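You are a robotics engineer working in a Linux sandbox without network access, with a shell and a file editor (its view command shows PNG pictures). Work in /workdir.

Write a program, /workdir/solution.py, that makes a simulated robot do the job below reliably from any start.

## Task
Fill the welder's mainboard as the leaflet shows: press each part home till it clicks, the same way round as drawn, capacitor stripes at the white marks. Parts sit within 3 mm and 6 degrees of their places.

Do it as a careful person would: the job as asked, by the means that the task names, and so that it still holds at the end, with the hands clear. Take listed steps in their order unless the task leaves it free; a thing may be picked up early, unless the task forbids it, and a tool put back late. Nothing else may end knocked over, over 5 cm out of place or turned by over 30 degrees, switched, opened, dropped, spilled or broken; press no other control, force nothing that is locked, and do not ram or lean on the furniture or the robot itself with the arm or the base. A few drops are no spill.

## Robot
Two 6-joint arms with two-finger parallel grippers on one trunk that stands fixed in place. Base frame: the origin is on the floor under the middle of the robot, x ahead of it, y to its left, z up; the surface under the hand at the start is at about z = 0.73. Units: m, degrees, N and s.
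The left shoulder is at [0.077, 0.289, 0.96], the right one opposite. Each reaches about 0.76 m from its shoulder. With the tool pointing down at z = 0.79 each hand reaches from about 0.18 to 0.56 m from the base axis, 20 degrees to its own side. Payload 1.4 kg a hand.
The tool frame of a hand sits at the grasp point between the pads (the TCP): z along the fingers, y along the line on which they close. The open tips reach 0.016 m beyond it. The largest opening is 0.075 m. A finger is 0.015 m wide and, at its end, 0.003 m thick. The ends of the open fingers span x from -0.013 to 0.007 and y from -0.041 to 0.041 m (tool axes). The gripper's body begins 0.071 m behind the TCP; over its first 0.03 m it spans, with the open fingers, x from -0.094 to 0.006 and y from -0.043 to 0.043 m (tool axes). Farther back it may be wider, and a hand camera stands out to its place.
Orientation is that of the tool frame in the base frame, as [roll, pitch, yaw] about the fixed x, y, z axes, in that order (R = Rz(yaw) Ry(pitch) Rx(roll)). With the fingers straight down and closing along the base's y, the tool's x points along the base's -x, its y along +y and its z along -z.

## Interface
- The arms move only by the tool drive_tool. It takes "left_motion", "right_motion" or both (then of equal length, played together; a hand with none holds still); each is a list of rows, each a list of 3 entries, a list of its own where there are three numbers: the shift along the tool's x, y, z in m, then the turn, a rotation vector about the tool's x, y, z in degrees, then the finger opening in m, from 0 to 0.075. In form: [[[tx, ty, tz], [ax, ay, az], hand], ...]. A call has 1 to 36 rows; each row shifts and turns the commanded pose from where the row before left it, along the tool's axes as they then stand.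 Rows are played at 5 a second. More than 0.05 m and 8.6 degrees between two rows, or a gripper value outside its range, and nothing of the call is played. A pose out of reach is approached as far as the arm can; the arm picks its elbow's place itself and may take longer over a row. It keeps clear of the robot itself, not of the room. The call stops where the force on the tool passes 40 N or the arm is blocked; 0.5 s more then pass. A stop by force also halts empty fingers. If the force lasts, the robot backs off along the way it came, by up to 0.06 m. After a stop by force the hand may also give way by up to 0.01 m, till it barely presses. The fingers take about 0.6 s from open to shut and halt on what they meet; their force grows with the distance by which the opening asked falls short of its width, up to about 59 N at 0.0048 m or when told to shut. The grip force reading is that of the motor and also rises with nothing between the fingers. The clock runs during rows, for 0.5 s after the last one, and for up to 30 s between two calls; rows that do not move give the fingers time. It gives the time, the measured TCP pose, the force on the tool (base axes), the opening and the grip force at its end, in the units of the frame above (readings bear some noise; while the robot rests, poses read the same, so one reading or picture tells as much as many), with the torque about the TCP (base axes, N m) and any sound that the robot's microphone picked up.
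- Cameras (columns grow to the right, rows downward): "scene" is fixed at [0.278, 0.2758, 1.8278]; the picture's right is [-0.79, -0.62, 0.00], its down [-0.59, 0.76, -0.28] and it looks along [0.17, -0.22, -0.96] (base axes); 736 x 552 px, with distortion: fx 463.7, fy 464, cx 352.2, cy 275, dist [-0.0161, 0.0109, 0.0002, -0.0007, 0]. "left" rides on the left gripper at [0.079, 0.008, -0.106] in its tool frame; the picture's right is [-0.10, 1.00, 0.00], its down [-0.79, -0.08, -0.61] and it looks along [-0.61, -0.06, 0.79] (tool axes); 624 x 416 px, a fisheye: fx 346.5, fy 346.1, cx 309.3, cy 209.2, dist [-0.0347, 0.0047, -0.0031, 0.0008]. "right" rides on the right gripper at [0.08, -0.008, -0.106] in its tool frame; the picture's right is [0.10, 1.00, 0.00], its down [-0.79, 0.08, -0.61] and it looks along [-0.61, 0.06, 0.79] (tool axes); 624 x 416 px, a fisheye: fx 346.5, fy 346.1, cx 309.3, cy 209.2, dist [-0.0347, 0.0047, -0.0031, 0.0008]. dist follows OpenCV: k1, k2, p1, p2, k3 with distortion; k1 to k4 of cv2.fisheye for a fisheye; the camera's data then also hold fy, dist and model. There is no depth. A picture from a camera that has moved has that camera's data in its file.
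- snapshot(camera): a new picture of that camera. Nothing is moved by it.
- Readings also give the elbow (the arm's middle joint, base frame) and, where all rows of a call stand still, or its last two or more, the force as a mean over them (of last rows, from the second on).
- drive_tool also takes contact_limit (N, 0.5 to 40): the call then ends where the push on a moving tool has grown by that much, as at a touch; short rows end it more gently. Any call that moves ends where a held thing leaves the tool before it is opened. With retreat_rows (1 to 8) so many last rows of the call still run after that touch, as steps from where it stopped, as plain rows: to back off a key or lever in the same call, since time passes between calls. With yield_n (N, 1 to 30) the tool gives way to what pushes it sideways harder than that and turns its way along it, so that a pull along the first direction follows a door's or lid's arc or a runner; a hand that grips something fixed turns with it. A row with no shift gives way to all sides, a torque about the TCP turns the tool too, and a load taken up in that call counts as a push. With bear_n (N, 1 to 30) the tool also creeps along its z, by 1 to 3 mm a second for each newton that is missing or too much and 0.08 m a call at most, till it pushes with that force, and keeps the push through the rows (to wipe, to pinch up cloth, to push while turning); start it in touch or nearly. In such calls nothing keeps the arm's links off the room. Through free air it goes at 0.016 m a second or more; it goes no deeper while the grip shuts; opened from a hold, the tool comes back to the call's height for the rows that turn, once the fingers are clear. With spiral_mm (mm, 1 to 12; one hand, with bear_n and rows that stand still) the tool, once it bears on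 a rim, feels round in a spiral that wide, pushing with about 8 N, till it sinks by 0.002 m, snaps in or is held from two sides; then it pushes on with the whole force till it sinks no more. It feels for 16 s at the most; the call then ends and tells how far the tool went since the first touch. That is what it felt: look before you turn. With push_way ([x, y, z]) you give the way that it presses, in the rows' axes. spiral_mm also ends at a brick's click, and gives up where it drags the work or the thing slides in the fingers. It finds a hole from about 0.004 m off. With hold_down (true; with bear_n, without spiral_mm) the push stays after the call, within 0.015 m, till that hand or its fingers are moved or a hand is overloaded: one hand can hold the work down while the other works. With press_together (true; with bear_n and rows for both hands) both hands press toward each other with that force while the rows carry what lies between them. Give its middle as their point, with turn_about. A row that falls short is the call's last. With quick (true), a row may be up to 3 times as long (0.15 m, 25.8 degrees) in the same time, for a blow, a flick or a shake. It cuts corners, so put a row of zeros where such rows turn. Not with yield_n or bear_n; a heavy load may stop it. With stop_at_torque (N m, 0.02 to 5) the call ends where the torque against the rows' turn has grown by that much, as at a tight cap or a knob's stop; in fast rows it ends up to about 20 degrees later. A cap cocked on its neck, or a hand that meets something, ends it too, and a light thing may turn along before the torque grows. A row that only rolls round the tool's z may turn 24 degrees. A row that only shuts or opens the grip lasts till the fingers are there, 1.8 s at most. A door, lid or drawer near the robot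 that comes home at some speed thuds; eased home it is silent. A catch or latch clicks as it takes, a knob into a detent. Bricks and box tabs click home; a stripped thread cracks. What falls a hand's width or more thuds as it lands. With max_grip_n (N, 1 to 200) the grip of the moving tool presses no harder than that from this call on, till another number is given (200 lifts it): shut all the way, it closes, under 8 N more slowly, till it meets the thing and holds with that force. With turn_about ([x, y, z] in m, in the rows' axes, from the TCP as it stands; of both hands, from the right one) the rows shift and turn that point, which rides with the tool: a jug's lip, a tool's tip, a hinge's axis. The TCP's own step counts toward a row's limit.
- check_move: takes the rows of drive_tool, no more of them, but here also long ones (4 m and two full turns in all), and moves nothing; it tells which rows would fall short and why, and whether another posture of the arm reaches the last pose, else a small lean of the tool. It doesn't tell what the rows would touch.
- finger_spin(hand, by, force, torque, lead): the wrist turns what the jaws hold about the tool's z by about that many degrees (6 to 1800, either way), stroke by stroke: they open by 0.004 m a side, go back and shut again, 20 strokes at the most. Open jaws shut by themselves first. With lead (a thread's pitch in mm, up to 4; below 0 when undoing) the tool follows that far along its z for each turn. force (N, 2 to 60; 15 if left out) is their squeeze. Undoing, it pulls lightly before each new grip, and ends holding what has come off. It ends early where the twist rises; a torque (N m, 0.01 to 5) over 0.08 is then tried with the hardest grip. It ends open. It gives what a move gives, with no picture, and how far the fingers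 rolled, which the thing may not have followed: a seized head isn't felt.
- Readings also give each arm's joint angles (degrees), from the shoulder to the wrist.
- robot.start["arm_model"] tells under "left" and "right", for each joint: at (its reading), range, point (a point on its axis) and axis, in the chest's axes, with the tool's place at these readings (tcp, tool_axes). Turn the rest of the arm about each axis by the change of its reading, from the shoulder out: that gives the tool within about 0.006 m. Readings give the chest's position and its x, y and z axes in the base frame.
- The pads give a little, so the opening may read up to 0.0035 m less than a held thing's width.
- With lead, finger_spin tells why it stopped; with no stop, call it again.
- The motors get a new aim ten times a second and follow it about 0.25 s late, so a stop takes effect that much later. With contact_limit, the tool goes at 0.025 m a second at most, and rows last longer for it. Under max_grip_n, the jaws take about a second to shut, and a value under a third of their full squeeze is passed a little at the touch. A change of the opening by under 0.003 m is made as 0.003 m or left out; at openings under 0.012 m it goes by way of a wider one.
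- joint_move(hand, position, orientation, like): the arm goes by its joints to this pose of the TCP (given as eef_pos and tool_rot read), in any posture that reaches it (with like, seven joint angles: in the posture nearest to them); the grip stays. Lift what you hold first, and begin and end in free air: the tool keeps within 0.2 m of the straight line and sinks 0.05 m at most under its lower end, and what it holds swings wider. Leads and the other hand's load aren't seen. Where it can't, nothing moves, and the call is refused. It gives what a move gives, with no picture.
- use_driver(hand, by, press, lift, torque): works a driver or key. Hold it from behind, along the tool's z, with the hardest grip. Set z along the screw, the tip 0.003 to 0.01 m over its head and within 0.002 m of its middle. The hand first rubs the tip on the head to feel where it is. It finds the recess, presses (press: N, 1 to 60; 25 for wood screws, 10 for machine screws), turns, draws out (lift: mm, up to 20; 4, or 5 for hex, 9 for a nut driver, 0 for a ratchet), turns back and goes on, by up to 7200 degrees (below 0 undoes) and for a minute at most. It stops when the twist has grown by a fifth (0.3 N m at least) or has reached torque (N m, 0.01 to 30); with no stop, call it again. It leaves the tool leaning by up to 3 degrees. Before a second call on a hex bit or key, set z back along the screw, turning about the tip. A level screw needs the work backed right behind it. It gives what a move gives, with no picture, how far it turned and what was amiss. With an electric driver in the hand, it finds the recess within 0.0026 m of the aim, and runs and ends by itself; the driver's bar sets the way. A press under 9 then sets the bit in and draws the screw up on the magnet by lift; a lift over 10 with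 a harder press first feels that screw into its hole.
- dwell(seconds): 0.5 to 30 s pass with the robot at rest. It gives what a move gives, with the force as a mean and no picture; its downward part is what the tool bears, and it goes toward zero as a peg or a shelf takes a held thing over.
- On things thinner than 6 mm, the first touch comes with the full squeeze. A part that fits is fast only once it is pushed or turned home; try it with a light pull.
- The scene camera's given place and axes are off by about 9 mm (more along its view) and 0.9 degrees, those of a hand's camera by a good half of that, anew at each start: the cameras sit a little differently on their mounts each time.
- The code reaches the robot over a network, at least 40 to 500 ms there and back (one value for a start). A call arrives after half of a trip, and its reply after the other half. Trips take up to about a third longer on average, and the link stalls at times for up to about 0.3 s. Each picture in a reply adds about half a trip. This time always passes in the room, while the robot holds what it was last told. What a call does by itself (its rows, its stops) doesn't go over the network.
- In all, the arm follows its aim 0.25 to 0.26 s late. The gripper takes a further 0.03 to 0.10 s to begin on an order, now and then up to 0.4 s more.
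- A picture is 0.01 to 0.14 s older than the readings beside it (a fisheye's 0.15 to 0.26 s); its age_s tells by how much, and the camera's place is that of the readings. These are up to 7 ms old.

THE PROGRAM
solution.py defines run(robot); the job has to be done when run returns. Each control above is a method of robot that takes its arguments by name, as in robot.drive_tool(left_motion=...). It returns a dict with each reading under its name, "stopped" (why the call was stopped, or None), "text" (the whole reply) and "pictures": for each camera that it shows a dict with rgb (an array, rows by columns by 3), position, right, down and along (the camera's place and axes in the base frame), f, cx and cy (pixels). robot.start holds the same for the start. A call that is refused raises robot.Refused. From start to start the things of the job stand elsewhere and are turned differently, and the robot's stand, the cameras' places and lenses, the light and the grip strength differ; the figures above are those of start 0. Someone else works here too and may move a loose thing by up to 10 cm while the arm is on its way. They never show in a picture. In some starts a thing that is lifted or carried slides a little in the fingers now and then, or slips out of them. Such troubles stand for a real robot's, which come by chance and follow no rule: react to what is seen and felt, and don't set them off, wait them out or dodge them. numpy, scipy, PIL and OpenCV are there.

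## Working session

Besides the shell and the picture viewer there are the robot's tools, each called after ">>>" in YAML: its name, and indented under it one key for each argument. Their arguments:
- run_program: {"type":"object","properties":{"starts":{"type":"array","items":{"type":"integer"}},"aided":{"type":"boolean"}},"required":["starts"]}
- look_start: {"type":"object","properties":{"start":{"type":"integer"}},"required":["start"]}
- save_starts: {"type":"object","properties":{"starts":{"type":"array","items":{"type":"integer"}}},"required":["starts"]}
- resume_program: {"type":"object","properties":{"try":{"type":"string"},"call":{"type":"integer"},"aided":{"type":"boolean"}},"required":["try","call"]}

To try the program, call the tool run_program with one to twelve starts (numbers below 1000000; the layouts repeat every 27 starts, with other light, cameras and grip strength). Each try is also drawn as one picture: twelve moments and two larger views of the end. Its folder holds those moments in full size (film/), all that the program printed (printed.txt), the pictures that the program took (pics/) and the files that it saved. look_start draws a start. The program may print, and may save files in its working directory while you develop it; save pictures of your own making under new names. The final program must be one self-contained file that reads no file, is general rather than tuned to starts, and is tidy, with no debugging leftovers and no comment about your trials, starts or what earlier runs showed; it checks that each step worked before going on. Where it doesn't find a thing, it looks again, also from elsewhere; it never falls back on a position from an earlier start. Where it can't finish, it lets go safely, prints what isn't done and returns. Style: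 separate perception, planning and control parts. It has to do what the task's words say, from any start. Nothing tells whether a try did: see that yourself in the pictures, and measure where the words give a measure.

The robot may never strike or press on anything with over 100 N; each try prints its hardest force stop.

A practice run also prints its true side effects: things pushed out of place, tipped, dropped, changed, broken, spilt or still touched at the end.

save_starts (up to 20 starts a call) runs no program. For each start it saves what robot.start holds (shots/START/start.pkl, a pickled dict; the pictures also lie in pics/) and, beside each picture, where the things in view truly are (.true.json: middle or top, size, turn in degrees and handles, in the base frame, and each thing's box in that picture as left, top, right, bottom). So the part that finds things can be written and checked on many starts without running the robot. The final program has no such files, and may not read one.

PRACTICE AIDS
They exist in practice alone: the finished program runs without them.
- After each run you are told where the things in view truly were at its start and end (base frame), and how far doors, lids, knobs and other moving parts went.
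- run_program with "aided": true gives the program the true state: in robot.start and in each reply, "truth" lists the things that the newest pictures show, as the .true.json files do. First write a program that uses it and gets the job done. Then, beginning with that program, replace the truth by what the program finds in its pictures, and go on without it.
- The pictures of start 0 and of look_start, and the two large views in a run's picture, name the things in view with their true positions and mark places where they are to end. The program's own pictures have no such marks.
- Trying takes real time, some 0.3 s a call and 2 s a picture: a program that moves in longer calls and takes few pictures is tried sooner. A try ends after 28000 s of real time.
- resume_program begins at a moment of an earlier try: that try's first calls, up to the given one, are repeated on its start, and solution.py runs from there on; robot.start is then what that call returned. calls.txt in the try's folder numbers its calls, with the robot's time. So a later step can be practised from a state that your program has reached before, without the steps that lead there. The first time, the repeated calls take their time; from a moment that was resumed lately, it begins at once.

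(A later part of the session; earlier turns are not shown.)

>>> run_program:
  starts: [17,18,14,5,10,15,27,28,29,30,31,33]
  aided: true

```text
start 17: the program ran to its end; ended at 228 s after 121 calls; force stops 0; side effects: none; picture: runs/018_start17/film.png
truly, at the start (base frame, m): bus capacitor middle [0.659, 0.25, 0.755], turned -99.0 degrees; bus capacitor middle [0.545, 0.328, 0.755], turned -64.0 degrees; bus capacitor middle [0.55, 0.395, 0.755], turned -118.0 degrees; bus capacitor middle [0.543, 0.478, 0.755], turned -107.0 degrees; auxiliary transformer middle [0.553, -0.236, 0.751], turned -92.0 degrees; mains choke middle [0.638, -0.295, 0.753], turned -124.0 degrees; plug-in relay middle [0.493, 0.244, 0.747], turned -109.0 degrees; plug-in relay middle [0.567, 0.253, 0.747], turned -116.0 degrees; diode bridge middle [0.312, 0.377, 0.739], turned -91.0 degrees; clip-on heat sink middle [0.451, -0.227, 0.748], turned -67.0 degrees; clip-on heat sink middle [0.506, -0.304, 0.748], turned -117.0 degrees; gate driver card middle [0.401, -0.292, 0.752], turned -77.0 degrees; gate driver card middle [0.571, -0.416, 0.752], turned -84.0 degrees; board fuse middle [0.356, 0.194, 0.735], turned -69.0 degrees; board fuse middle [0.498, 0.312, 0.735], turned -88.0 degrees; fuse cover middle [0.403, 0.396, 0.742], turned -80.0 degrees
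truly, at the end (base frame, m): bus capacitor middle [0.659, 0.25, 0.755], turned -99.0 degrees; bus capacitor middle [0.545, 0.328, 0.755], turned -64.0 degrees; bus capacitor middle [0.55, 0.395, 0.755], turned -118.0 degrees; bus capacitor middle [0.543, 0.478, 0.755], turned -107.0 degrees; auxiliary transformer middle [0.553, -0.236, 0.751], turned -92.0 degrees; mains choke middle [0.638, -0.295, 0.753], turned -124.0 degrees; plug-in relay middle [0.493, 0.244, 0.747], turned -109.0 degrees; plug-in relay middle [0.567, 0.253, 0.747], turned -116.0 degrees; diode bridge middle [0.312, 0.377, 0.739], turned -91.0 degrees; clip-on heat sink middle [0.451, -0.227, 0.748], turned -67.0 degrees; clip-on heat sink middle [0.506, -0.304, 0.748], turned -117.0 degrees; gate driver card middle [0.401, -0.292, 0.752], turned -77.0 degrees; gate driver card middle [0.571, -0.416, 0.752], turned -84.0 degrees; board fuse middle [0.482, 0.151, 0.771], turned -90.0 degrees; board fuse middle [0.455, 0.151, 0.771], turned -90.0 degrees; fuse cover middle [0.468, 0.15, 0.772], turned -90.0 degrees
cpu 44

start 18: the program ran to its end; ended at 215 s after 124 calls; force stops 0; side effects: none; picture: runs/018_start18/film.png
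truly, at the start (base frame, m): bus capacitor middle [0.543, 0.26, 0.755], turned -106.0 degrees; bus capacitor middle [0.61, 0.351, 0.755], turned -58.0 degrees; bus capacitor middle [0.61, 0.425, 0.755], turned -119.0 degrees; bus capacitor middle [0.484, 0.404, 0.755], turned -75.0 degrees; auxiliary transformer middle [0.664, -0.214, 0.751], turned -93.0 degrees; mains choke middle [0.57, -0.238, 0.753], turned -94.0 degrees; plug-in relay middle [0.378, 0.172, 0.747], turned -129.0 degrees; plug-in relay middle [0.477, 0.32, 0.747], turned -98.0 degrees; diode bridge middle [0.32, 0.31, 0.739], turned -116.0 degrees; clip-on heat sink middle [0.52, -0.191, 0.748], turned -91.0 degrees; clip-on heat sink middle [0.509, -0.272, 0.748], turned -53.0 degrees; gate driver card middle [0.608, -0.3, 0.752], turned -77.0 degrees; gate driver card middle [0.585, -0.395, 0.752], turned -67.0 degrees; board fuse middle [0.491, 0.267, 0.735], turned -98.0 degrees; board fuse middle [0.54, 0.333, 0.735], turned -108.0 degrees; fuse cover middle [0.368, 0.498, 0.742], turned -102.0 degrees
truly, at the end (base frame, m): bus capacitor middle [0.543, 0.26, 0.755], turned -106.0 degrees; bus capacitor middle [0.61, 0.351, 0.755], turned -58.0 degrees; bus capacitor middle [0.61, 0.425, 0.755], turned -119.0 degrees; bus capacitor middle [0.484, 0.404, 0.755], turned -75.0 degrees; auxiliary transformer middle [0.664, -0.214, 0.751], turned -93.0 degrees; mains choke middle [0.57, -0.238, 0.753], turned -94.0 degrees; plug-in relay middle [0.378, 0.172, 0.747], turned -129.0 degrees; plug-in relay middle [0.477, 0.32, 0.747], turned -98.0 degrees; diode bridge middle [0.32, 0.31, 0.739], turned -116.0 degrees; clip-on heat sink middle [0.52, -0.191, 0.748], turned -91.0 degrees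; clip-on heat sink middle [0.509, -0.272, 0.748], turned -53.0 degrees; gate driver card middle [0.608, -0.3, 0.752], turned -77.0 degrees; gate driver card middle [0.585, -0.395, 0.752], turned -67.0 degrees; board fuse middle [0.455, 0.151, 0.771], turned -90.0 degrees; board fuse middle [0.482, 0.151, 0.771], turned -90.0 degrees; fuse cover middle [0.468, 0.15, 0.772], turned -90.0 degrees
cpu 36

start 14: the program ran to its end; ended at 269 s after 126 calls; force stops 0; side effects: none; picture: runs/018_start14/film.png
truly, at the start (base frame, m): bus capacitor middle [0.669, 0.217, 0.755], turned -108.0 degrees; bus capacitor middle [0.65, 0.303, 0.755], turned -58.0 degrees; bus capacitor middle [0.633, 0.383, 0.755], turned -86.0 degrees; bus capacitor middle [0.522, 0.42, 0.755], turned -87.0 degrees; auxiliary transformer middle [0.6, -0.201, 0.751], turned -121.0 degrees; mains choke middle [0.633, -0.294, 0.753], turned -79.0 degrees; plug-in relay middle [0.577, 0.245, 0.747], turned -70.0 degrees; plug-in relay middle [0.367, 0.3, 0.747], turned -94.0 degrees; diode bridge middle [0.371, 0.399, 0.739], turned -76.0 degrees; clip-on heat sink middle [0.477, -0.235, 0.748], turned -97.0 degrees; clip-on heat sink middle [0.356, -0.166, 0.748], turned -94.0 degrees; gate driver card middle [0.425, -0.259, 0.752], turned -51.0 degrees; gate driver card middle [0.594, -0.301, 0.752], turned -86.0 degrees; board fuse middle [0.469, 0.255, 0.735], turned -71.0 degrees; board fuse middle [0.541, 0.359, 0.735], turned -100.0 degrees; fuse cover middle [0.429, 0.474, 0.742], turned -114.0 degrees
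truly, at the end (base frame, m): bus capacitor middle [0.669, 0.217, 0.755], turned -108.0 degrees; bus capacitor middle [0.65, 0.303, 0.755], turned -58.0 degrees; bus capacitor middle [0.633, 0.383, 0.755], turned -86.0 degrees; bus capacitor middle [0.522, 0.42, 0.755], turned -87.0 degrees; auxiliary transformer middle [0.6, -0.201, 0.751], turned -121.0 degrees; mains choke middle [0.633, -0.294, 0.753], turned -79.0 degrees; plug-in relay middle [0.577, 0.245, 0.747], turned -70.0 degrees; plug-in relay middle [0.367, 0.3, 0.747], turned -94.0 degrees; clip-on heat sink middle [0.477, -0.235, 0.748], turned -97.0 degrees; clip-on heat sink middle [0.356, -0.166, 0.748], turned -94.0 degrees; gate driver card middle [0.425, -0.259, 0.752], turned -51.0 degrees; gate driver card middle [0.594, -0.301, 0.752], turned -86.0 degrees; board fuse middle [0.482, 0.151, 0.771], turned -90.0 degrees; board fuse middle [0.455, 0.151, 0.771], turned -90.0 degrees; fuse cover middle [0.468, 0.15, 0.772], turned -90.0 degrees; snubber capacitor middle [0.355, -0.228, 0.747], turned -57.0 degrees
cpu 39

start 5: the program ran to its end; ended at 272 s after 121 calls; force stops 0; side effects: none; picture: runs/018_start5/film.png
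truly, at the start (base frame, m): bus capacitor middle [0.579, 0.24, 0.755], turned -72.0 degrees; bus capacitor middle [0.586, 0.305, 0.755], turned -123.0 degrees; bus capacitor middle [0.547, 0.367, 0.755], turned -81.0 degrees; bus capacitor middle [0.563, 0.509, 0.755], turned -124.0 degrees; auxiliary transformer middle [0.65, -0.253, 0.751], turned -128.0 degrees; mains choke middle [0.578, -0.295, 0.753], turned -70.0 degrees; plug-in relay middle [0.504, 0.272, 0.747], turned -91.0 degrees; plug-in relay middle [0.47, 0.324, 0.747], turned -93.0 degrees; diode bridge middle [0.481, 0.398, 0.739], turned -114.0 degrees; clip-on heat sink middle [0.578, -0.202, 0.748], turned -128.0 degrees; clip-on heat sink middle [0.526, -0.295, 0.748], turned -97.0 degrees; gate driver card middle [0.464, -0.338, 0.752], turned -86.0 degrees; gate driver card middle [0.538, -0.433, 0.752], turned -89.0 degrees; board fuse middle [0.38, 0.273, 0.735], turned -129.0 degrees; board fuse middle [0.34, 0.335, 0.735], turned -99.0 degrees; fuse cover middle [0.385, 0.415, 0.742], turned -78.0 degrees
truly, at the end (base frame, m): bus capacitor middle [0.579, 0.24, 0.755], turned -72.0 degrees; bus capacitor middle [0.586, 0.305, 0.755], turned -123.0 degrees; bus capacitor middle [0.547, 0.367, 0.755], turned -81.0 degrees; bus capacitor middle [0.563, 0.509, 0.755], turned -124.0 degrees; auxiliary transformer middle [0.65, -0.253, 0.751], turned -128.0 degrees; mains choke middle [0.578, -0.295, 0.753], turned -70.0 degrees; plug-in relay middle [0.504, 0.272, 0.747], turned -91.0 degrees; plug-in relay middle [0.47, 0.324, 0.747], turned -93.0 degrees; diode bridge middle [0.481, 0.398, 0.739], turned -114.0 degrees; clip-on heat sink middle [0.578, -0.202, 0.748], turned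 -128.0 degrees; clip-on heat sink middle [0.526, -0.295, 0.748], turned -97.0 degrees; gate driver card middle [0.464, -0.338, 0.752], turned -86.0 degrees; gate driver card middle [0.538, -0.433, 0.752], turned -89.0 degrees; board fuse middle [0.455, 0.151, 0.771], turned -90.0 degrees; board fuse middle [0.482, 0.15, 0.771], turned -90.0 degrees; fuse cover middle [0.468, 0.15, 0.772], turned -90.0 degrees
cpu 40

start 10: the program ran to its end; ended at 232 s after 125 calls; force stops 0; side effects: none; picture: runs/018_start10/film.png
truly, at the start (base frame, m): bus capacitor middle [0.629, 0.257, 0.755], turned -85.0 degrees; bus capacitor middle [0.57, 0.281, 0.755], turned -78.0 degrees; bus capacitor middle [0.583, 0.386, 0.755], turned -76.0 degrees; bus capacitor middle [0.521, 0.388, 0.755], turned -65.0 degrees; auxiliary transformer middle [0.632, -0.255, 0.751], turned -125.0 degrees; mains choke middle [0.591, -0.336, 0.753], turned -116.0 degrees; plug-in relay middle [0.41, 0.171, 0.747], turned -89.0 degrees; plug-in relay middle [0.516, 0.313, 0.747], turned -66.0 degrees; diode bridge middle [0.385, 0.348, 0.739], turned -108.0 degrees; clip-on heat sink middle [0.516, -0.232, 0.748], turned -74.0 degrees; clip-on heat sink middle [0.475, -0.248, 0.748], turned -88.0 degrees; gate driver card middle [0.419, -0.267, 0.752], turned -92.0 degrees; gate driver card middle [0.541, -0.329, 0.752], turned -111.0 degrees; board fuse middle [0.352, 0.176, 0.735], turned -102.0 degrees; board fuse middle [0.462, 0.312, 0.735], turned -71.0 degrees; fuse cover middle [0.56, 0.479, 0.742], turned -119.0 degrees
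truly, at the end (base frame, m): bus capacitor middle [0.629, 0.257, 0.755], turned -85.0 degrees; bus capacitor middle [0.57, 0.281, 0.755], turned -78.0 degrees; bus capacitor middle [0.583, 0.386, 0.755], turned -76.0 degrees; bus capacitor middle [0.521, 0.388, 0.755], turned -65.0 degrees; auxiliary transformer middle [0.632, -0.255, 0.751], turned -125.0 degrees; mains choke middle [0.591, -0.336, 0.753], turned -116.0 degrees; plug-in relay middle [0.41, 0.171, 0.747], turned -89.0 degrees; plug-in relay middle [0.516, 0.313, 0.747], turned -66.0 degrees; diode bridge middle [0.385, 0.348, 0.739], turned -108.0 degrees; clip-on heat sink middle [0.516, -0.232, 0.748], turned -74.0 degrees; clip-on heat sink middle [0.475, -0.248, 0.748], turned -88.0 degrees; gate driver card middle [0.419, -0.267, 0.752], turned -92.0 degrees; gate driver card middle [0.541, -0.329, 0.752], turned -111.0 degrees; board fuse middle [0.455, 0.151, 0.771], turned -90.0 degrees; board fuse middle [0.482, 0.151, 0.771], turned -90.0 degrees; fuse cover middle [0.468, 0.15, 0.772], turned -90.0 degrees
cpu 43

start 15: the program ran to its end; ended at 257 s after 149 calls; force stops 0; side effects: none; picture: runs/018_start15/film.png
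truly, at the start (base frame, m): bus capacitor middle [0.628, 0.273, 0.755], turned -64.0 degrees; bus capacitor middle [0.626, 0.345, 0.755], turned -70.0 degrees; bus capacitor middle [0.562, 0.39, 0.755], turned -116.0 degrees; bus capacitor middle [0.53, 0.455, 0.755], turned -119.0 degrees; auxiliary transformer middle [0.532, -0.247, 0.751], turned -76.0 degrees; mains choke middle [0.599, -0.293, 0.753], turned -99.0 degrees; plug-in relay middle [0.558, 0.296, 0.747], turned -102.0 degrees; plug-in relay middle [0.497, 0.3, 0.747], turned -108.0 degrees; diode bridge middle [0.372, 0.41, 0.739], turned -94.0 degrees; clip-on heat sink middle [0.387, -0.214, 0.748], turned -81.0 degrees; clip-on heat sink middle [0.596, -0.221, 0.748], turned -124.0 degrees; gate driver card middle [0.607, -0.362, 0.752], turned -127.0 degrees; gate driver card middle [0.418, -0.284, 0.752], turned -99.0 degrees; board fuse middle [0.425, 0.27, 0.735], turned -128.0 degrees; board fuse middle [0.312, 0.243, 0.735], turned -107.0 degrees; fuse cover middle [0.45, 0.483, 0.742], turned -101.0 degrees
truly, at the end (base frame, m): bus capacitor middle [0.628, 0.273, 0.755], turned -64.0 degrees; bus capacitor middle [0.626, 0.345, 0.755], turned -70.0 degrees; bus capacitor middle [0.562, 0.39, 0.755], turned -116.0 degrees; bus capacitor middle [0.53, 0.455, 0.755], turned -119.0 degrees; auxiliary transformer middle [0.532, -0.247, 0.751], turned -76.0 degrees; mains choke middle [0.599, -0.293, 0.753], turned -99.0 degrees; plug-in relay middle [0.558, 0.296, 0.747], turned -102.0 degrees; plug-in relay middle [0.497, 0.3, 0.747], turned -108.0 degrees; diode bridge middle [0.372, 0.41, 0.739], turned -94.0 degrees; clip-on heat sink middle [0.387, -0.214, 0.748], turned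 -81.0 degrees; clip-on heat sink middle [0.596, -0.221, 0.748], turned -124.0 degrees; gate driver card middle [0.607, -0.362, 0.752], turned -127.0 degrees; gate driver card middle [0.418, -0.284, 0.752], turned -99.0 degrees; board fuse middle [0.482, 0.151, 0.771], turned -90.0 degrees; board fuse middle [0.455, 0.151, 0.771], turned -90.0 degrees; fuse cover middle [0.468, 0.15, 0.772], turned -90.0 degrees
cpu 43 F1:F2:1

start 27: the program ran to its end; ended at 305 s after 148 calls; force stops 0; side effects: none; picture: runs/018_start27/film.png
truly, at the start (base frame, m): bus capacitor middle [0.546, 0.264, 0.755], turned -77.0 degrees; bus capacitor middle [0.67, 0.212, 0.755], turned -53.0 degrees; bus capacitor middle [0.564, 0.36, 0.755], turned -100.0 degrees; bus capacitor middle [0.558, 0.471, 0.755], turned -115.0 degrees; auxiliary transformer middle [0.532, -0.234, 0.751], turned -78.0 degrees; mains choke middle [0.661, -0.194, 0.753], turned -91.0 degrees; plug-in relay middle [0.398, 0.205, 0.747], turned -120.0 degrees; plug-in relay middle [0.368, 0.284, 0.747], turned -96.0 degrees; diode bridge middle [0.462, 0.386, 0.739], turned -110.0 degrees; clip-on heat sink middle [0.402, -0.161, 0.748], turned -86.0 degrees; clip-on heat sink middle [0.418, -0.315, 0.748], turned -100.0 degrees; gate driver card middle [0.368, -0.359, 0.752], turned -54.0 degrees; gate driver card middle [0.579, -0.382, 0.752], turned -83.0 degrees; board fuse middle [0.465, 0.319, 0.735], turned -112.0 degrees; board fuse middle [0.44, 0.242, 0.735], turned -84.0 degrees; fuse cover middle [0.422, 0.464, 0.742], turned -81.0 degrees
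truly, at the end (base frame, m): bus capacitor middle [0.546, 0.264, 0.755], turned -77.0 degrees; bus capacitor middle [0.67, 0.212, 0.755], turned -53.0 degrees; bus capacitor middle [0.564, 0.36, 0.755], turned -100.0 degrees; bus capacitor middle [0.558, 0.471, 0.755], turned -115.0 degrees; auxiliary transformer middle [0.532, -0.234, 0.751], turned -78.0 degrees; mains choke middle [0.661, -0.194, 0.753], turned -91.0 degrees; plug-in relay middle [0.398, 0.205, 0.747], turned -120.0 degrees; plug-in relay middle [0.368, 0.284, 0.747], turned -96.0 degrees; diode bridge middle [0.462, 0.386, 0.739], turned -110.0 degrees; clip-on heat sink middle [0.402, -0.161, 0.748], turned -86.0 degrees; clip-on heat sink middle [0.418, -0.315, 0.748], turned -100.0 degrees; gate driver card middle [0.368, -0.359, 0.752], turned -54.0 degrees; gate driver card middle [0.579, -0.382, 0.752], turned -83.0 degrees; board fuse middle [0.482, 0.151, 0.771], turned -90.0 degrees; board fuse middle [0.455, 0.151, 0.771], turned -90.0 degrees; fuse cover middle [0.468, 0.15, 0.772], turned -90.0 degrees
cpu 40

start 28: the program ran to its end; ended at 299 s after 149 calls; force stops 0; side effects: none; picture: runs/018_start28/film.png
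truly, at the start (base frame, m): bus capacitor middle [0.567, 0.251, 0.755], turned -78.0 degrees; bus capacitor middle [0.592, 0.368, 0.755], turned -116.0 degrees; bus capacitor middle [0.591, 0.429, 0.755], turned -94.0 degrees; bus capacitor middle [0.6, 0.511, 0.755], turned -74.0 degrees; auxiliary transformer middle [0.613, -0.206, 0.751], turned -70.0 degrees; mains choke middle [0.566, -0.284, 0.753], turned -61.0 degrees; plug-in relay middle [0.395, 0.207, 0.747], turned -82.0 degrees; plug-in relay middle [0.505, 0.258, 0.747], turned -73.0 degrees; diode bridge middle [0.33, 0.337, 0.739], turned -120.0 degrees; clip-on heat sink middle [0.4, -0.131, 0.748], turned -97.0 degrees; clip-on heat sink middle [0.533, -0.189, 0.748], turned -105.0 degrees; gate driver card middle [0.489, -0.276, 0.752], turned -78.0 degrees; gate driver card middle [0.563, -0.395, 0.752], turned -124.0 degrees; board fuse middle [0.504, 0.323, 0.735], turned -85.0 degrees; board fuse middle [0.472, 0.381, 0.735], turned -108.0 degrees; fuse cover middle [0.482, 0.506, 0.742], turned -77.0 degrees
truly, at the end (base frame, m): bus capacitor middle [0.567, 0.251, 0.755], turned -78.0 degrees; bus capacitor middle [0.592, 0.368, 0.755], turned -116.0 degrees; bus capacitor middle [0.591, 0.429, 0.755], turned -94.0 degrees; bus capacitor middle [0.6, 0.511, 0.755], turned -74.0 degrees; auxiliary transformer middle [0.613, -0.206, 0.751], turned -70.0 degrees; mains choke middle [0.566, -0.284, 0.753], turned -61.0 degrees; plug-in relay middle [0.395, 0.207, 0.747], turned -82.0 degrees; plug-in relay middle [0.505, 0.258, 0.747], turned -73.0 degrees; diode bridge middle [0.33, 0.337, 0.739], turned -120.0 degrees; clip-on heat sink middle [0.4, -0.131, 0.748], turned -97.0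 degrees; clip-on heat sink middle [0.533, -0.189, 0.748], turned -105.0 degrees; gate driver card middle [0.489, -0.276, 0.752], turned -78.0 degrees; gate driver card middle [0.563, -0.395, 0.752], turned -124.0 degrees; board fuse middle [0.482, 0.151, 0.772], turned -90.0 degrees; board fuse middle [0.455, 0.151, 0.772], turned -90.0 degrees; fuse cover middle [0.468, 0.15, 0.772], turned -90.0 degrees
cpu 39 F1:1

start 29: the program ran to its end; ended at 231 s after 123 calls; force stops 0; side effects: none; picture: runs/018_start29/film.png
truly, at the start (base frame, m): bus capacitor middle [0.629, 0.289, 0.755], turned -72.0 degrees; bus capacitor middle [0.541, 0.323, 0.755], turned -106.0 degrees; bus capacitor middle [0.604, 0.411, 0.755], turned -69.0 degrees; bus capacitor middle [0.484, 0.394, 0.755], turned -74.0 degrees; auxiliary transformer middle [0.612, -0.194, 0.751], turned -90.0 degrees; mains choke middle [0.634, -0.33, 0.753], turned -116.0 degrees; plug-in relay middle [0.408, 0.16, 0.747], turned -83.0 degrees; plug-in relay middle [0.601, 0.229, 0.747], turned -82.0 degrees; diode bridge middle [0.331, 0.31, 0.739], turned -56.0 degrees; clip-on heat sink middle [0.393, -0.128, 0.748], turned -97.0 degrees; clip-on heat sink middle [0.485, -0.218, 0.748], turned -94.0 degrees; gate driver card middle [0.489, -0.326, 0.752], turned -72.0 degrees; gate driver card middle [0.482, -0.412, 0.752], turned -124.0 degrees; board fuse middle [0.297, 0.155, 0.735], turned -65.0 degrees; board fuse middle [0.339, 0.24, 0.735], turned -128.0 degrees; fuse cover middle [0.375, 0.489, 0.742], turned -104.0 degrees
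truly, at the end (base frame, m): bus capacitor middle [0.629, 0.289, 0.755], turned -72.0 degrees; bus capacitor middle [0.541, 0.323, 0.755], turned -106.0 degrees; bus capacitor middle [0.604, 0.411, 0.755], turned -69.0 degrees; bus capacitor middle [0.484, 0.394, 0.755], turned -74.0 degrees; auxiliary transformer middle [0.612, -0.194, 0.751], turned -90.0 degrees; mains choke middle [0.634, -0.33, 0.753], turned -116.0 degrees; plug-in relay middle [0.408, 0.16, 0.747], turned -83.0 degrees; plug-in relay middle [0.601, 0.229, 0.747], turned -82.0 degrees; diode bridge middle [0.331, 0.31, 0.739], turned -56.0 degrees; clip-on heat sink middle [0.393, -0.128, 0.748], turned -97.0 degrees; clip-on heat sink middle [0.485, -0.218, 0.748], turned -94.0 degrees; gate driver card middle [0.489, -0.326, 0.752], turned -72.0 degrees; gate driver card middle [0.482, -0.412, 0.752], turned -124.0 degrees; board fuse middle [0.455, 0.151, 0.771], turned -90.0 degrees; board fuse middle [0.482, 0.151, 0.771], turned -90.0 degrees; fuse cover middle [0.468, 0.15, 0.772], turned -90.0 degrees
cpu 45

start 30: the program ran to its end; ended at 433 s after 224 calls; force stops 0; side effects: none; picture: runs/018_start30/film.png
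truly, at the start (base frame, m): bus capacitor middle [0.602, 0.265, 0.755], turned -125.0 degrees; bus capacitor middle [0.618, 0.353, 0.755], turned -55.0 degrees; bus capacitor middle [0.52, 0.38, 0.755], turned -73.0 degrees; bus capacitor middle [0.624, 0.474, 0.755], turned -106.0 degrees; auxiliary transformer middle [0.591, -0.248, 0.751], turned -112.0 degrees; mains choke middle [0.659, -0.327, 0.753], turned -88.0 degrees; plug-in relay middle [0.474, 0.259, 0.747], turned -62.0 degrees; plug-in relay middle [0.477, 0.323, 0.747], turned -83.0 degrees; diode bridge middle [0.31, 0.384, 0.739], turned -112.0 degrees; clip-on heat sink middle [0.381, -0.224, 0.748], turned -64.0 degrees; clip-on heat sink middle [0.433, -0.271, 0.748], turned -68.0 degrees; gate driver card middle [0.528, -0.266, 0.752], turned -111.0 degrees; gate driver card middle [0.571, -0.369, 0.752], turned -89.0 degrees; board fuse middle [0.52, 0.279, 0.735], turned -67.0 degrees; board fuse middle [0.402, 0.356, 0.735], turned -67.0 degrees; fuse cover middle [0.519, 0.449, 0.742], turned -87.0 degrees
truly, at the end (base frame, m): bus capacitor middle [0.602, 0.265, 0.755], turned -125.0 degrees; bus capacitor middle [0.618, 0.353, 0.755], turned -55.0 degrees; bus capacitor middle [0.52, 0.38, 0.755], turned -73.0 degrees; bus capacitor middle [0.624, 0.474, 0.755], turned -106.0 degrees; auxiliary transformer middle [0.591, -0.248, 0.751], turned -112.0 degrees; mains choke middle [0.659, -0.327, 0.753], turned -88.0 degrees; plug-in relay middle [0.474, 0.259, 0.747], turned -62.0 degrees; plug-in relay middle [0.477, 0.323, 0.747], turned -83.0 degrees; diode bridge middle [0.31, 0.384, 0.739], turned -112.0 degrees; clip-on heat sink middle [0.381, -0.224, 0.748], turned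 -64.0 degrees; clip-on heat sink middle [0.433, -0.271, 0.748], turned -68.0 degrees; gate driver card middle [0.528, -0.266, 0.752], turned -111.0 degrees; gate driver card middle [0.571, -0.369, 0.752], turned -89.0 degrees; board fuse middle [0.455, 0.15, 0.771], turned -90.0 degrees; board fuse middle [0.482, 0.151, 0.771], turned -90.0 degrees; fuse cover middle [0.468, 0.15, 0.772], turned -90.0 degrees
cpu 57 F1:2 F1:F2:1

start 31: the program ran to its end; ended at 751 s after 394 calls; force stops 0; side effects: none; picture: runs/018_start31/film.png
truly, at the start (base frame, m): bus capacitor middle [0.573, 0.232, 0.755], turned -79.0 degrees; bus capacitor middle [0.654, 0.267, 0.755], turned -65.0 degrees; bus capacitor middle [0.541, 0.399, 0.755], turned -92.0 degrees; bus capacitor middle [0.601, 0.404, 0.755], turned -126.0 degrees; auxiliary transformer middle [0.6, -0.22, 0.751], turned -96.0 degrees; mains choke middle [0.543, -0.311, 0.753], turned -101.0 degrees; plug-in relay middle [0.4, 0.192, 0.747], turned -94.0 degrees; plug-in relay middle [0.572, 0.334, 0.747], turned -76.0 degrees; diode bridge middle [0.424, 0.385, 0.739], turned -96.0 degrees; clip-on heat sink middle [0.438, -0.255, 0.748], turned -110.0 degrees; clip-on heat sink middle [0.493, -0.324, 0.748], turned -92.0 degrees; gate driver card middle [0.448, -0.316, 0.752], turned -68.0 degrees; gate driver card middle [0.526, -0.418, 0.752], turned -66.0 degrees; board fuse middle [0.313, 0.178, 0.735], turned -111.0 degrees; board fuse middle [0.377, 0.262, 0.735], turned -92.0 degrees; fuse cover middle [0.481, 0.496, 0.742], turned -105.0 degrees
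truly, at the end (base frame, m): bus capacitor middle [0.573, 0.232, 0.755], turned -79.0 degrees; bus capacitor middle [0.654, 0.267, 0.755], turned -65.0 degrees; bus capacitor middle [0.541, 0.399, 0.755], turned -92.0 degrees; bus capacitor middle [0.601, 0.404, 0.755], turned -126.0 degrees; auxiliary transformer middle [0.6, -0.22, 0.751], turned -96.0 degrees; mains choke middle [0.543, -0.311, 0.753], turned -101.0 degrees; plug-in relay middle [0.4, 0.192, 0.747], turned -94.0 degrees; plug-in relay middle [0.572, 0.334, 0.747], turned -76.0 degrees; diode bridge middle [0.424, 0.385, 0.739], turned -96.0 degrees; clip-on heat sink middle [0.438, -0.255, 0.748], turned -110.0 degrees; clip-on heat sink middle [0.493, -0.324, 0.748], turned -92.0 degrees; gate driver card middle [0.448, -0.316, 0.752], turned -68.0 degrees; gate driver card middle [0.526, -0.418, 0.752], turned -66.0 degrees; board fuse middle [0.455, 0.151, 0.771], turned -90.0 degrees; board fuse middle [0.482, 0.151, 0.771], turned -90.0 degrees; fuse cover middle [0.468, 0.15, 0.772], turned -90.0 degrees
cpu 95 F1:F2:put:back F1:F2:put:back F1:F2:put:back F1:F2:2

start 33: the program ran to its end; ended at 293 s after 156 calls; force stops 0; side effects: none; picture: runs/018_start33/film.png
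truly, at the start (base frame, m): bus capacitor middle [0.606, 0.257, 0.755], turned -110.0 degrees; bus capacitor middle [0.56, 0.353, 0.755], turned -73.0 degrees; bus capacitor middle [0.502, 0.405, 0.755], turned -87.0 degrees; bus capacitor middle [0.584, 0.498, 0.755], turned -80.0 degrees; auxiliary transformer middle [0.541, -0.247, 0.751], turned -100.0 degrees; mains choke middle [0.603, -0.23, 0.753], turned -113.0 degrees; plug-in relay middle [0.503, 0.227, 0.747], turned -90.0 degrees; plug-in relay middle [0.478, 0.287, 0.747], turned -117.0 degrees; diode bridge middle [0.542, 0.286, 0.739], turned -122.0 degrees; clip-on heat sink middle [0.42, -0.25, 0.748], turned -83.0 degrees; clip-on heat sink middle [0.595, -0.31, 0.748], turned -100.0 degrees; gate driver card middle [0.465, -0.292, 0.752], turned -71.0 degrees; gate driver card middle [0.467, -0.365, 0.752], turned -113.0 degrees; board fuse middle [0.346, 0.152, 0.735], turned -54.0 degrees; board fuse middle [0.413, 0.344, 0.735], turned -102.0 degrees; fuse cover middle [0.378, 0.479, 0.742], turned -114.0 degrees
truly, at the end (base frame, m): bus capacitor middle [0.606, 0.257, 0.755], turned -110.0 degrees; bus capacitor middle [0.56, 0.353, 0.755], turned -73.0 degrees; bus capacitor middle [0.504, 0.405, 0.755], turned -88.0 degrees; bus capacitor middle [0.584, 0.498, 0.755], turned -80.0 degrees; auxiliary transformer middle [0.541, -0.247, 0.751], turned -100.0 degrees; mains choke middle [0.603, -0.23, 0.753], turned -113.0 degrees; plug-in relay middle [0.503, 0.227, 0.747], turned -90.0 degrees; plug-in relay middle [0.478, 0.287, 0.747], turned -117.0 degrees; diode bridge middle [0.542, 0.286, 0.739], turned -122.0 degrees; clip-on heat sink middle [0.42, -0.25, 0.748], turned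 -83.0 degrees; clip-on heat sink middle [0.595, -0.31, 0.748], turned -100.0 degrees; gate driver card middle [0.465, -0.292, 0.752], turned -71.0 degrees; gate driver card middle [0.467, -0.365, 0.752], turned -113.0 degrees; board fuse middle [0.482, 0.151, 0.771], turned -90.0 degrees; board fuse middle [0.455, 0.151, 0.771], turned -90.0 degrees; fuse cover middle [0.468, 0.15, 0.772], turned -90.0 degrees
cpu 60 F1:F2:1
```

```bash
cd /workdir; cd dev; cp -r src src_018; ls; ls ../runs | tail -15
```

```text
att.py
ba.pkl
ba.py
base_explore.py
bl.py
bl2.py
blk.py
boardP.pkl
boardviews.py
cam.py
cm.py
data.py
dv.py
dv_f.py
dv_top.py
ed.py
errfit.py
exp1.py
exp2.py
exp3.py
exp4.py
exp5.py
exp6.py
exp7.py
fake.py
ff2.py
ff3.py
ff3.txt
fh.py
final.sh
fingerFR.pkl
fingerP.pkl
fingerP2.pkl
fitboard.py
fitboard.txt
fitfinger.py
fitparts.py
fr.py
fz.py
fz2.py
fz3.py
fz4.py
fz5.py
fz6.py
fz7.py
handm.py
he006.pkl
ids.py
jt.py
keys.py
kin.py
lay0.pkl
lay1.pkl
lay2.pkl
lay3.pkl
lay4.pkl
lay5.pkl
leaf.py
lf.py
lib.py
log.py
logs.py
mk.sh
models.py
ob.py
ob2.py
ortho.png
ortho.py
ov.py
ov2.py
pairs.pkl
partP.pkl
partV.pkl
partm.py
partviews.py
partzoom.py
pfit.py
pl1.py
pl2.py
pl3.py
pl4.py
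pl5.py
pl6.py
pl7.py
pm.py
pp
pv.pkl
pv.py
rs.py
rs2.py
sfm.py
sl.py
sol_015.py
sol_017.py
sp.py
src
src_013
src_015
src_017
src_018
stat_.py
sv.pkl
sv1.py
sv10.py
sv2.py
sv3.py
sv4.py
sv5.py
sv6.py
sv9.py
sw.py
t1.py
t10.py
t2.py
t3.py
t4.py
t5.py
t6.py
t7.py
t8.py
t9.py
tp.py
tr.py
tr2.py
tt.py
tt2.py
017_start7
017_start8
017_start9
018_start10
018_start14
018_start15
018_start17
018_start18
018_start27
018_start28
018_start29
018_start30
018_start31
018_start33
018_start5
```

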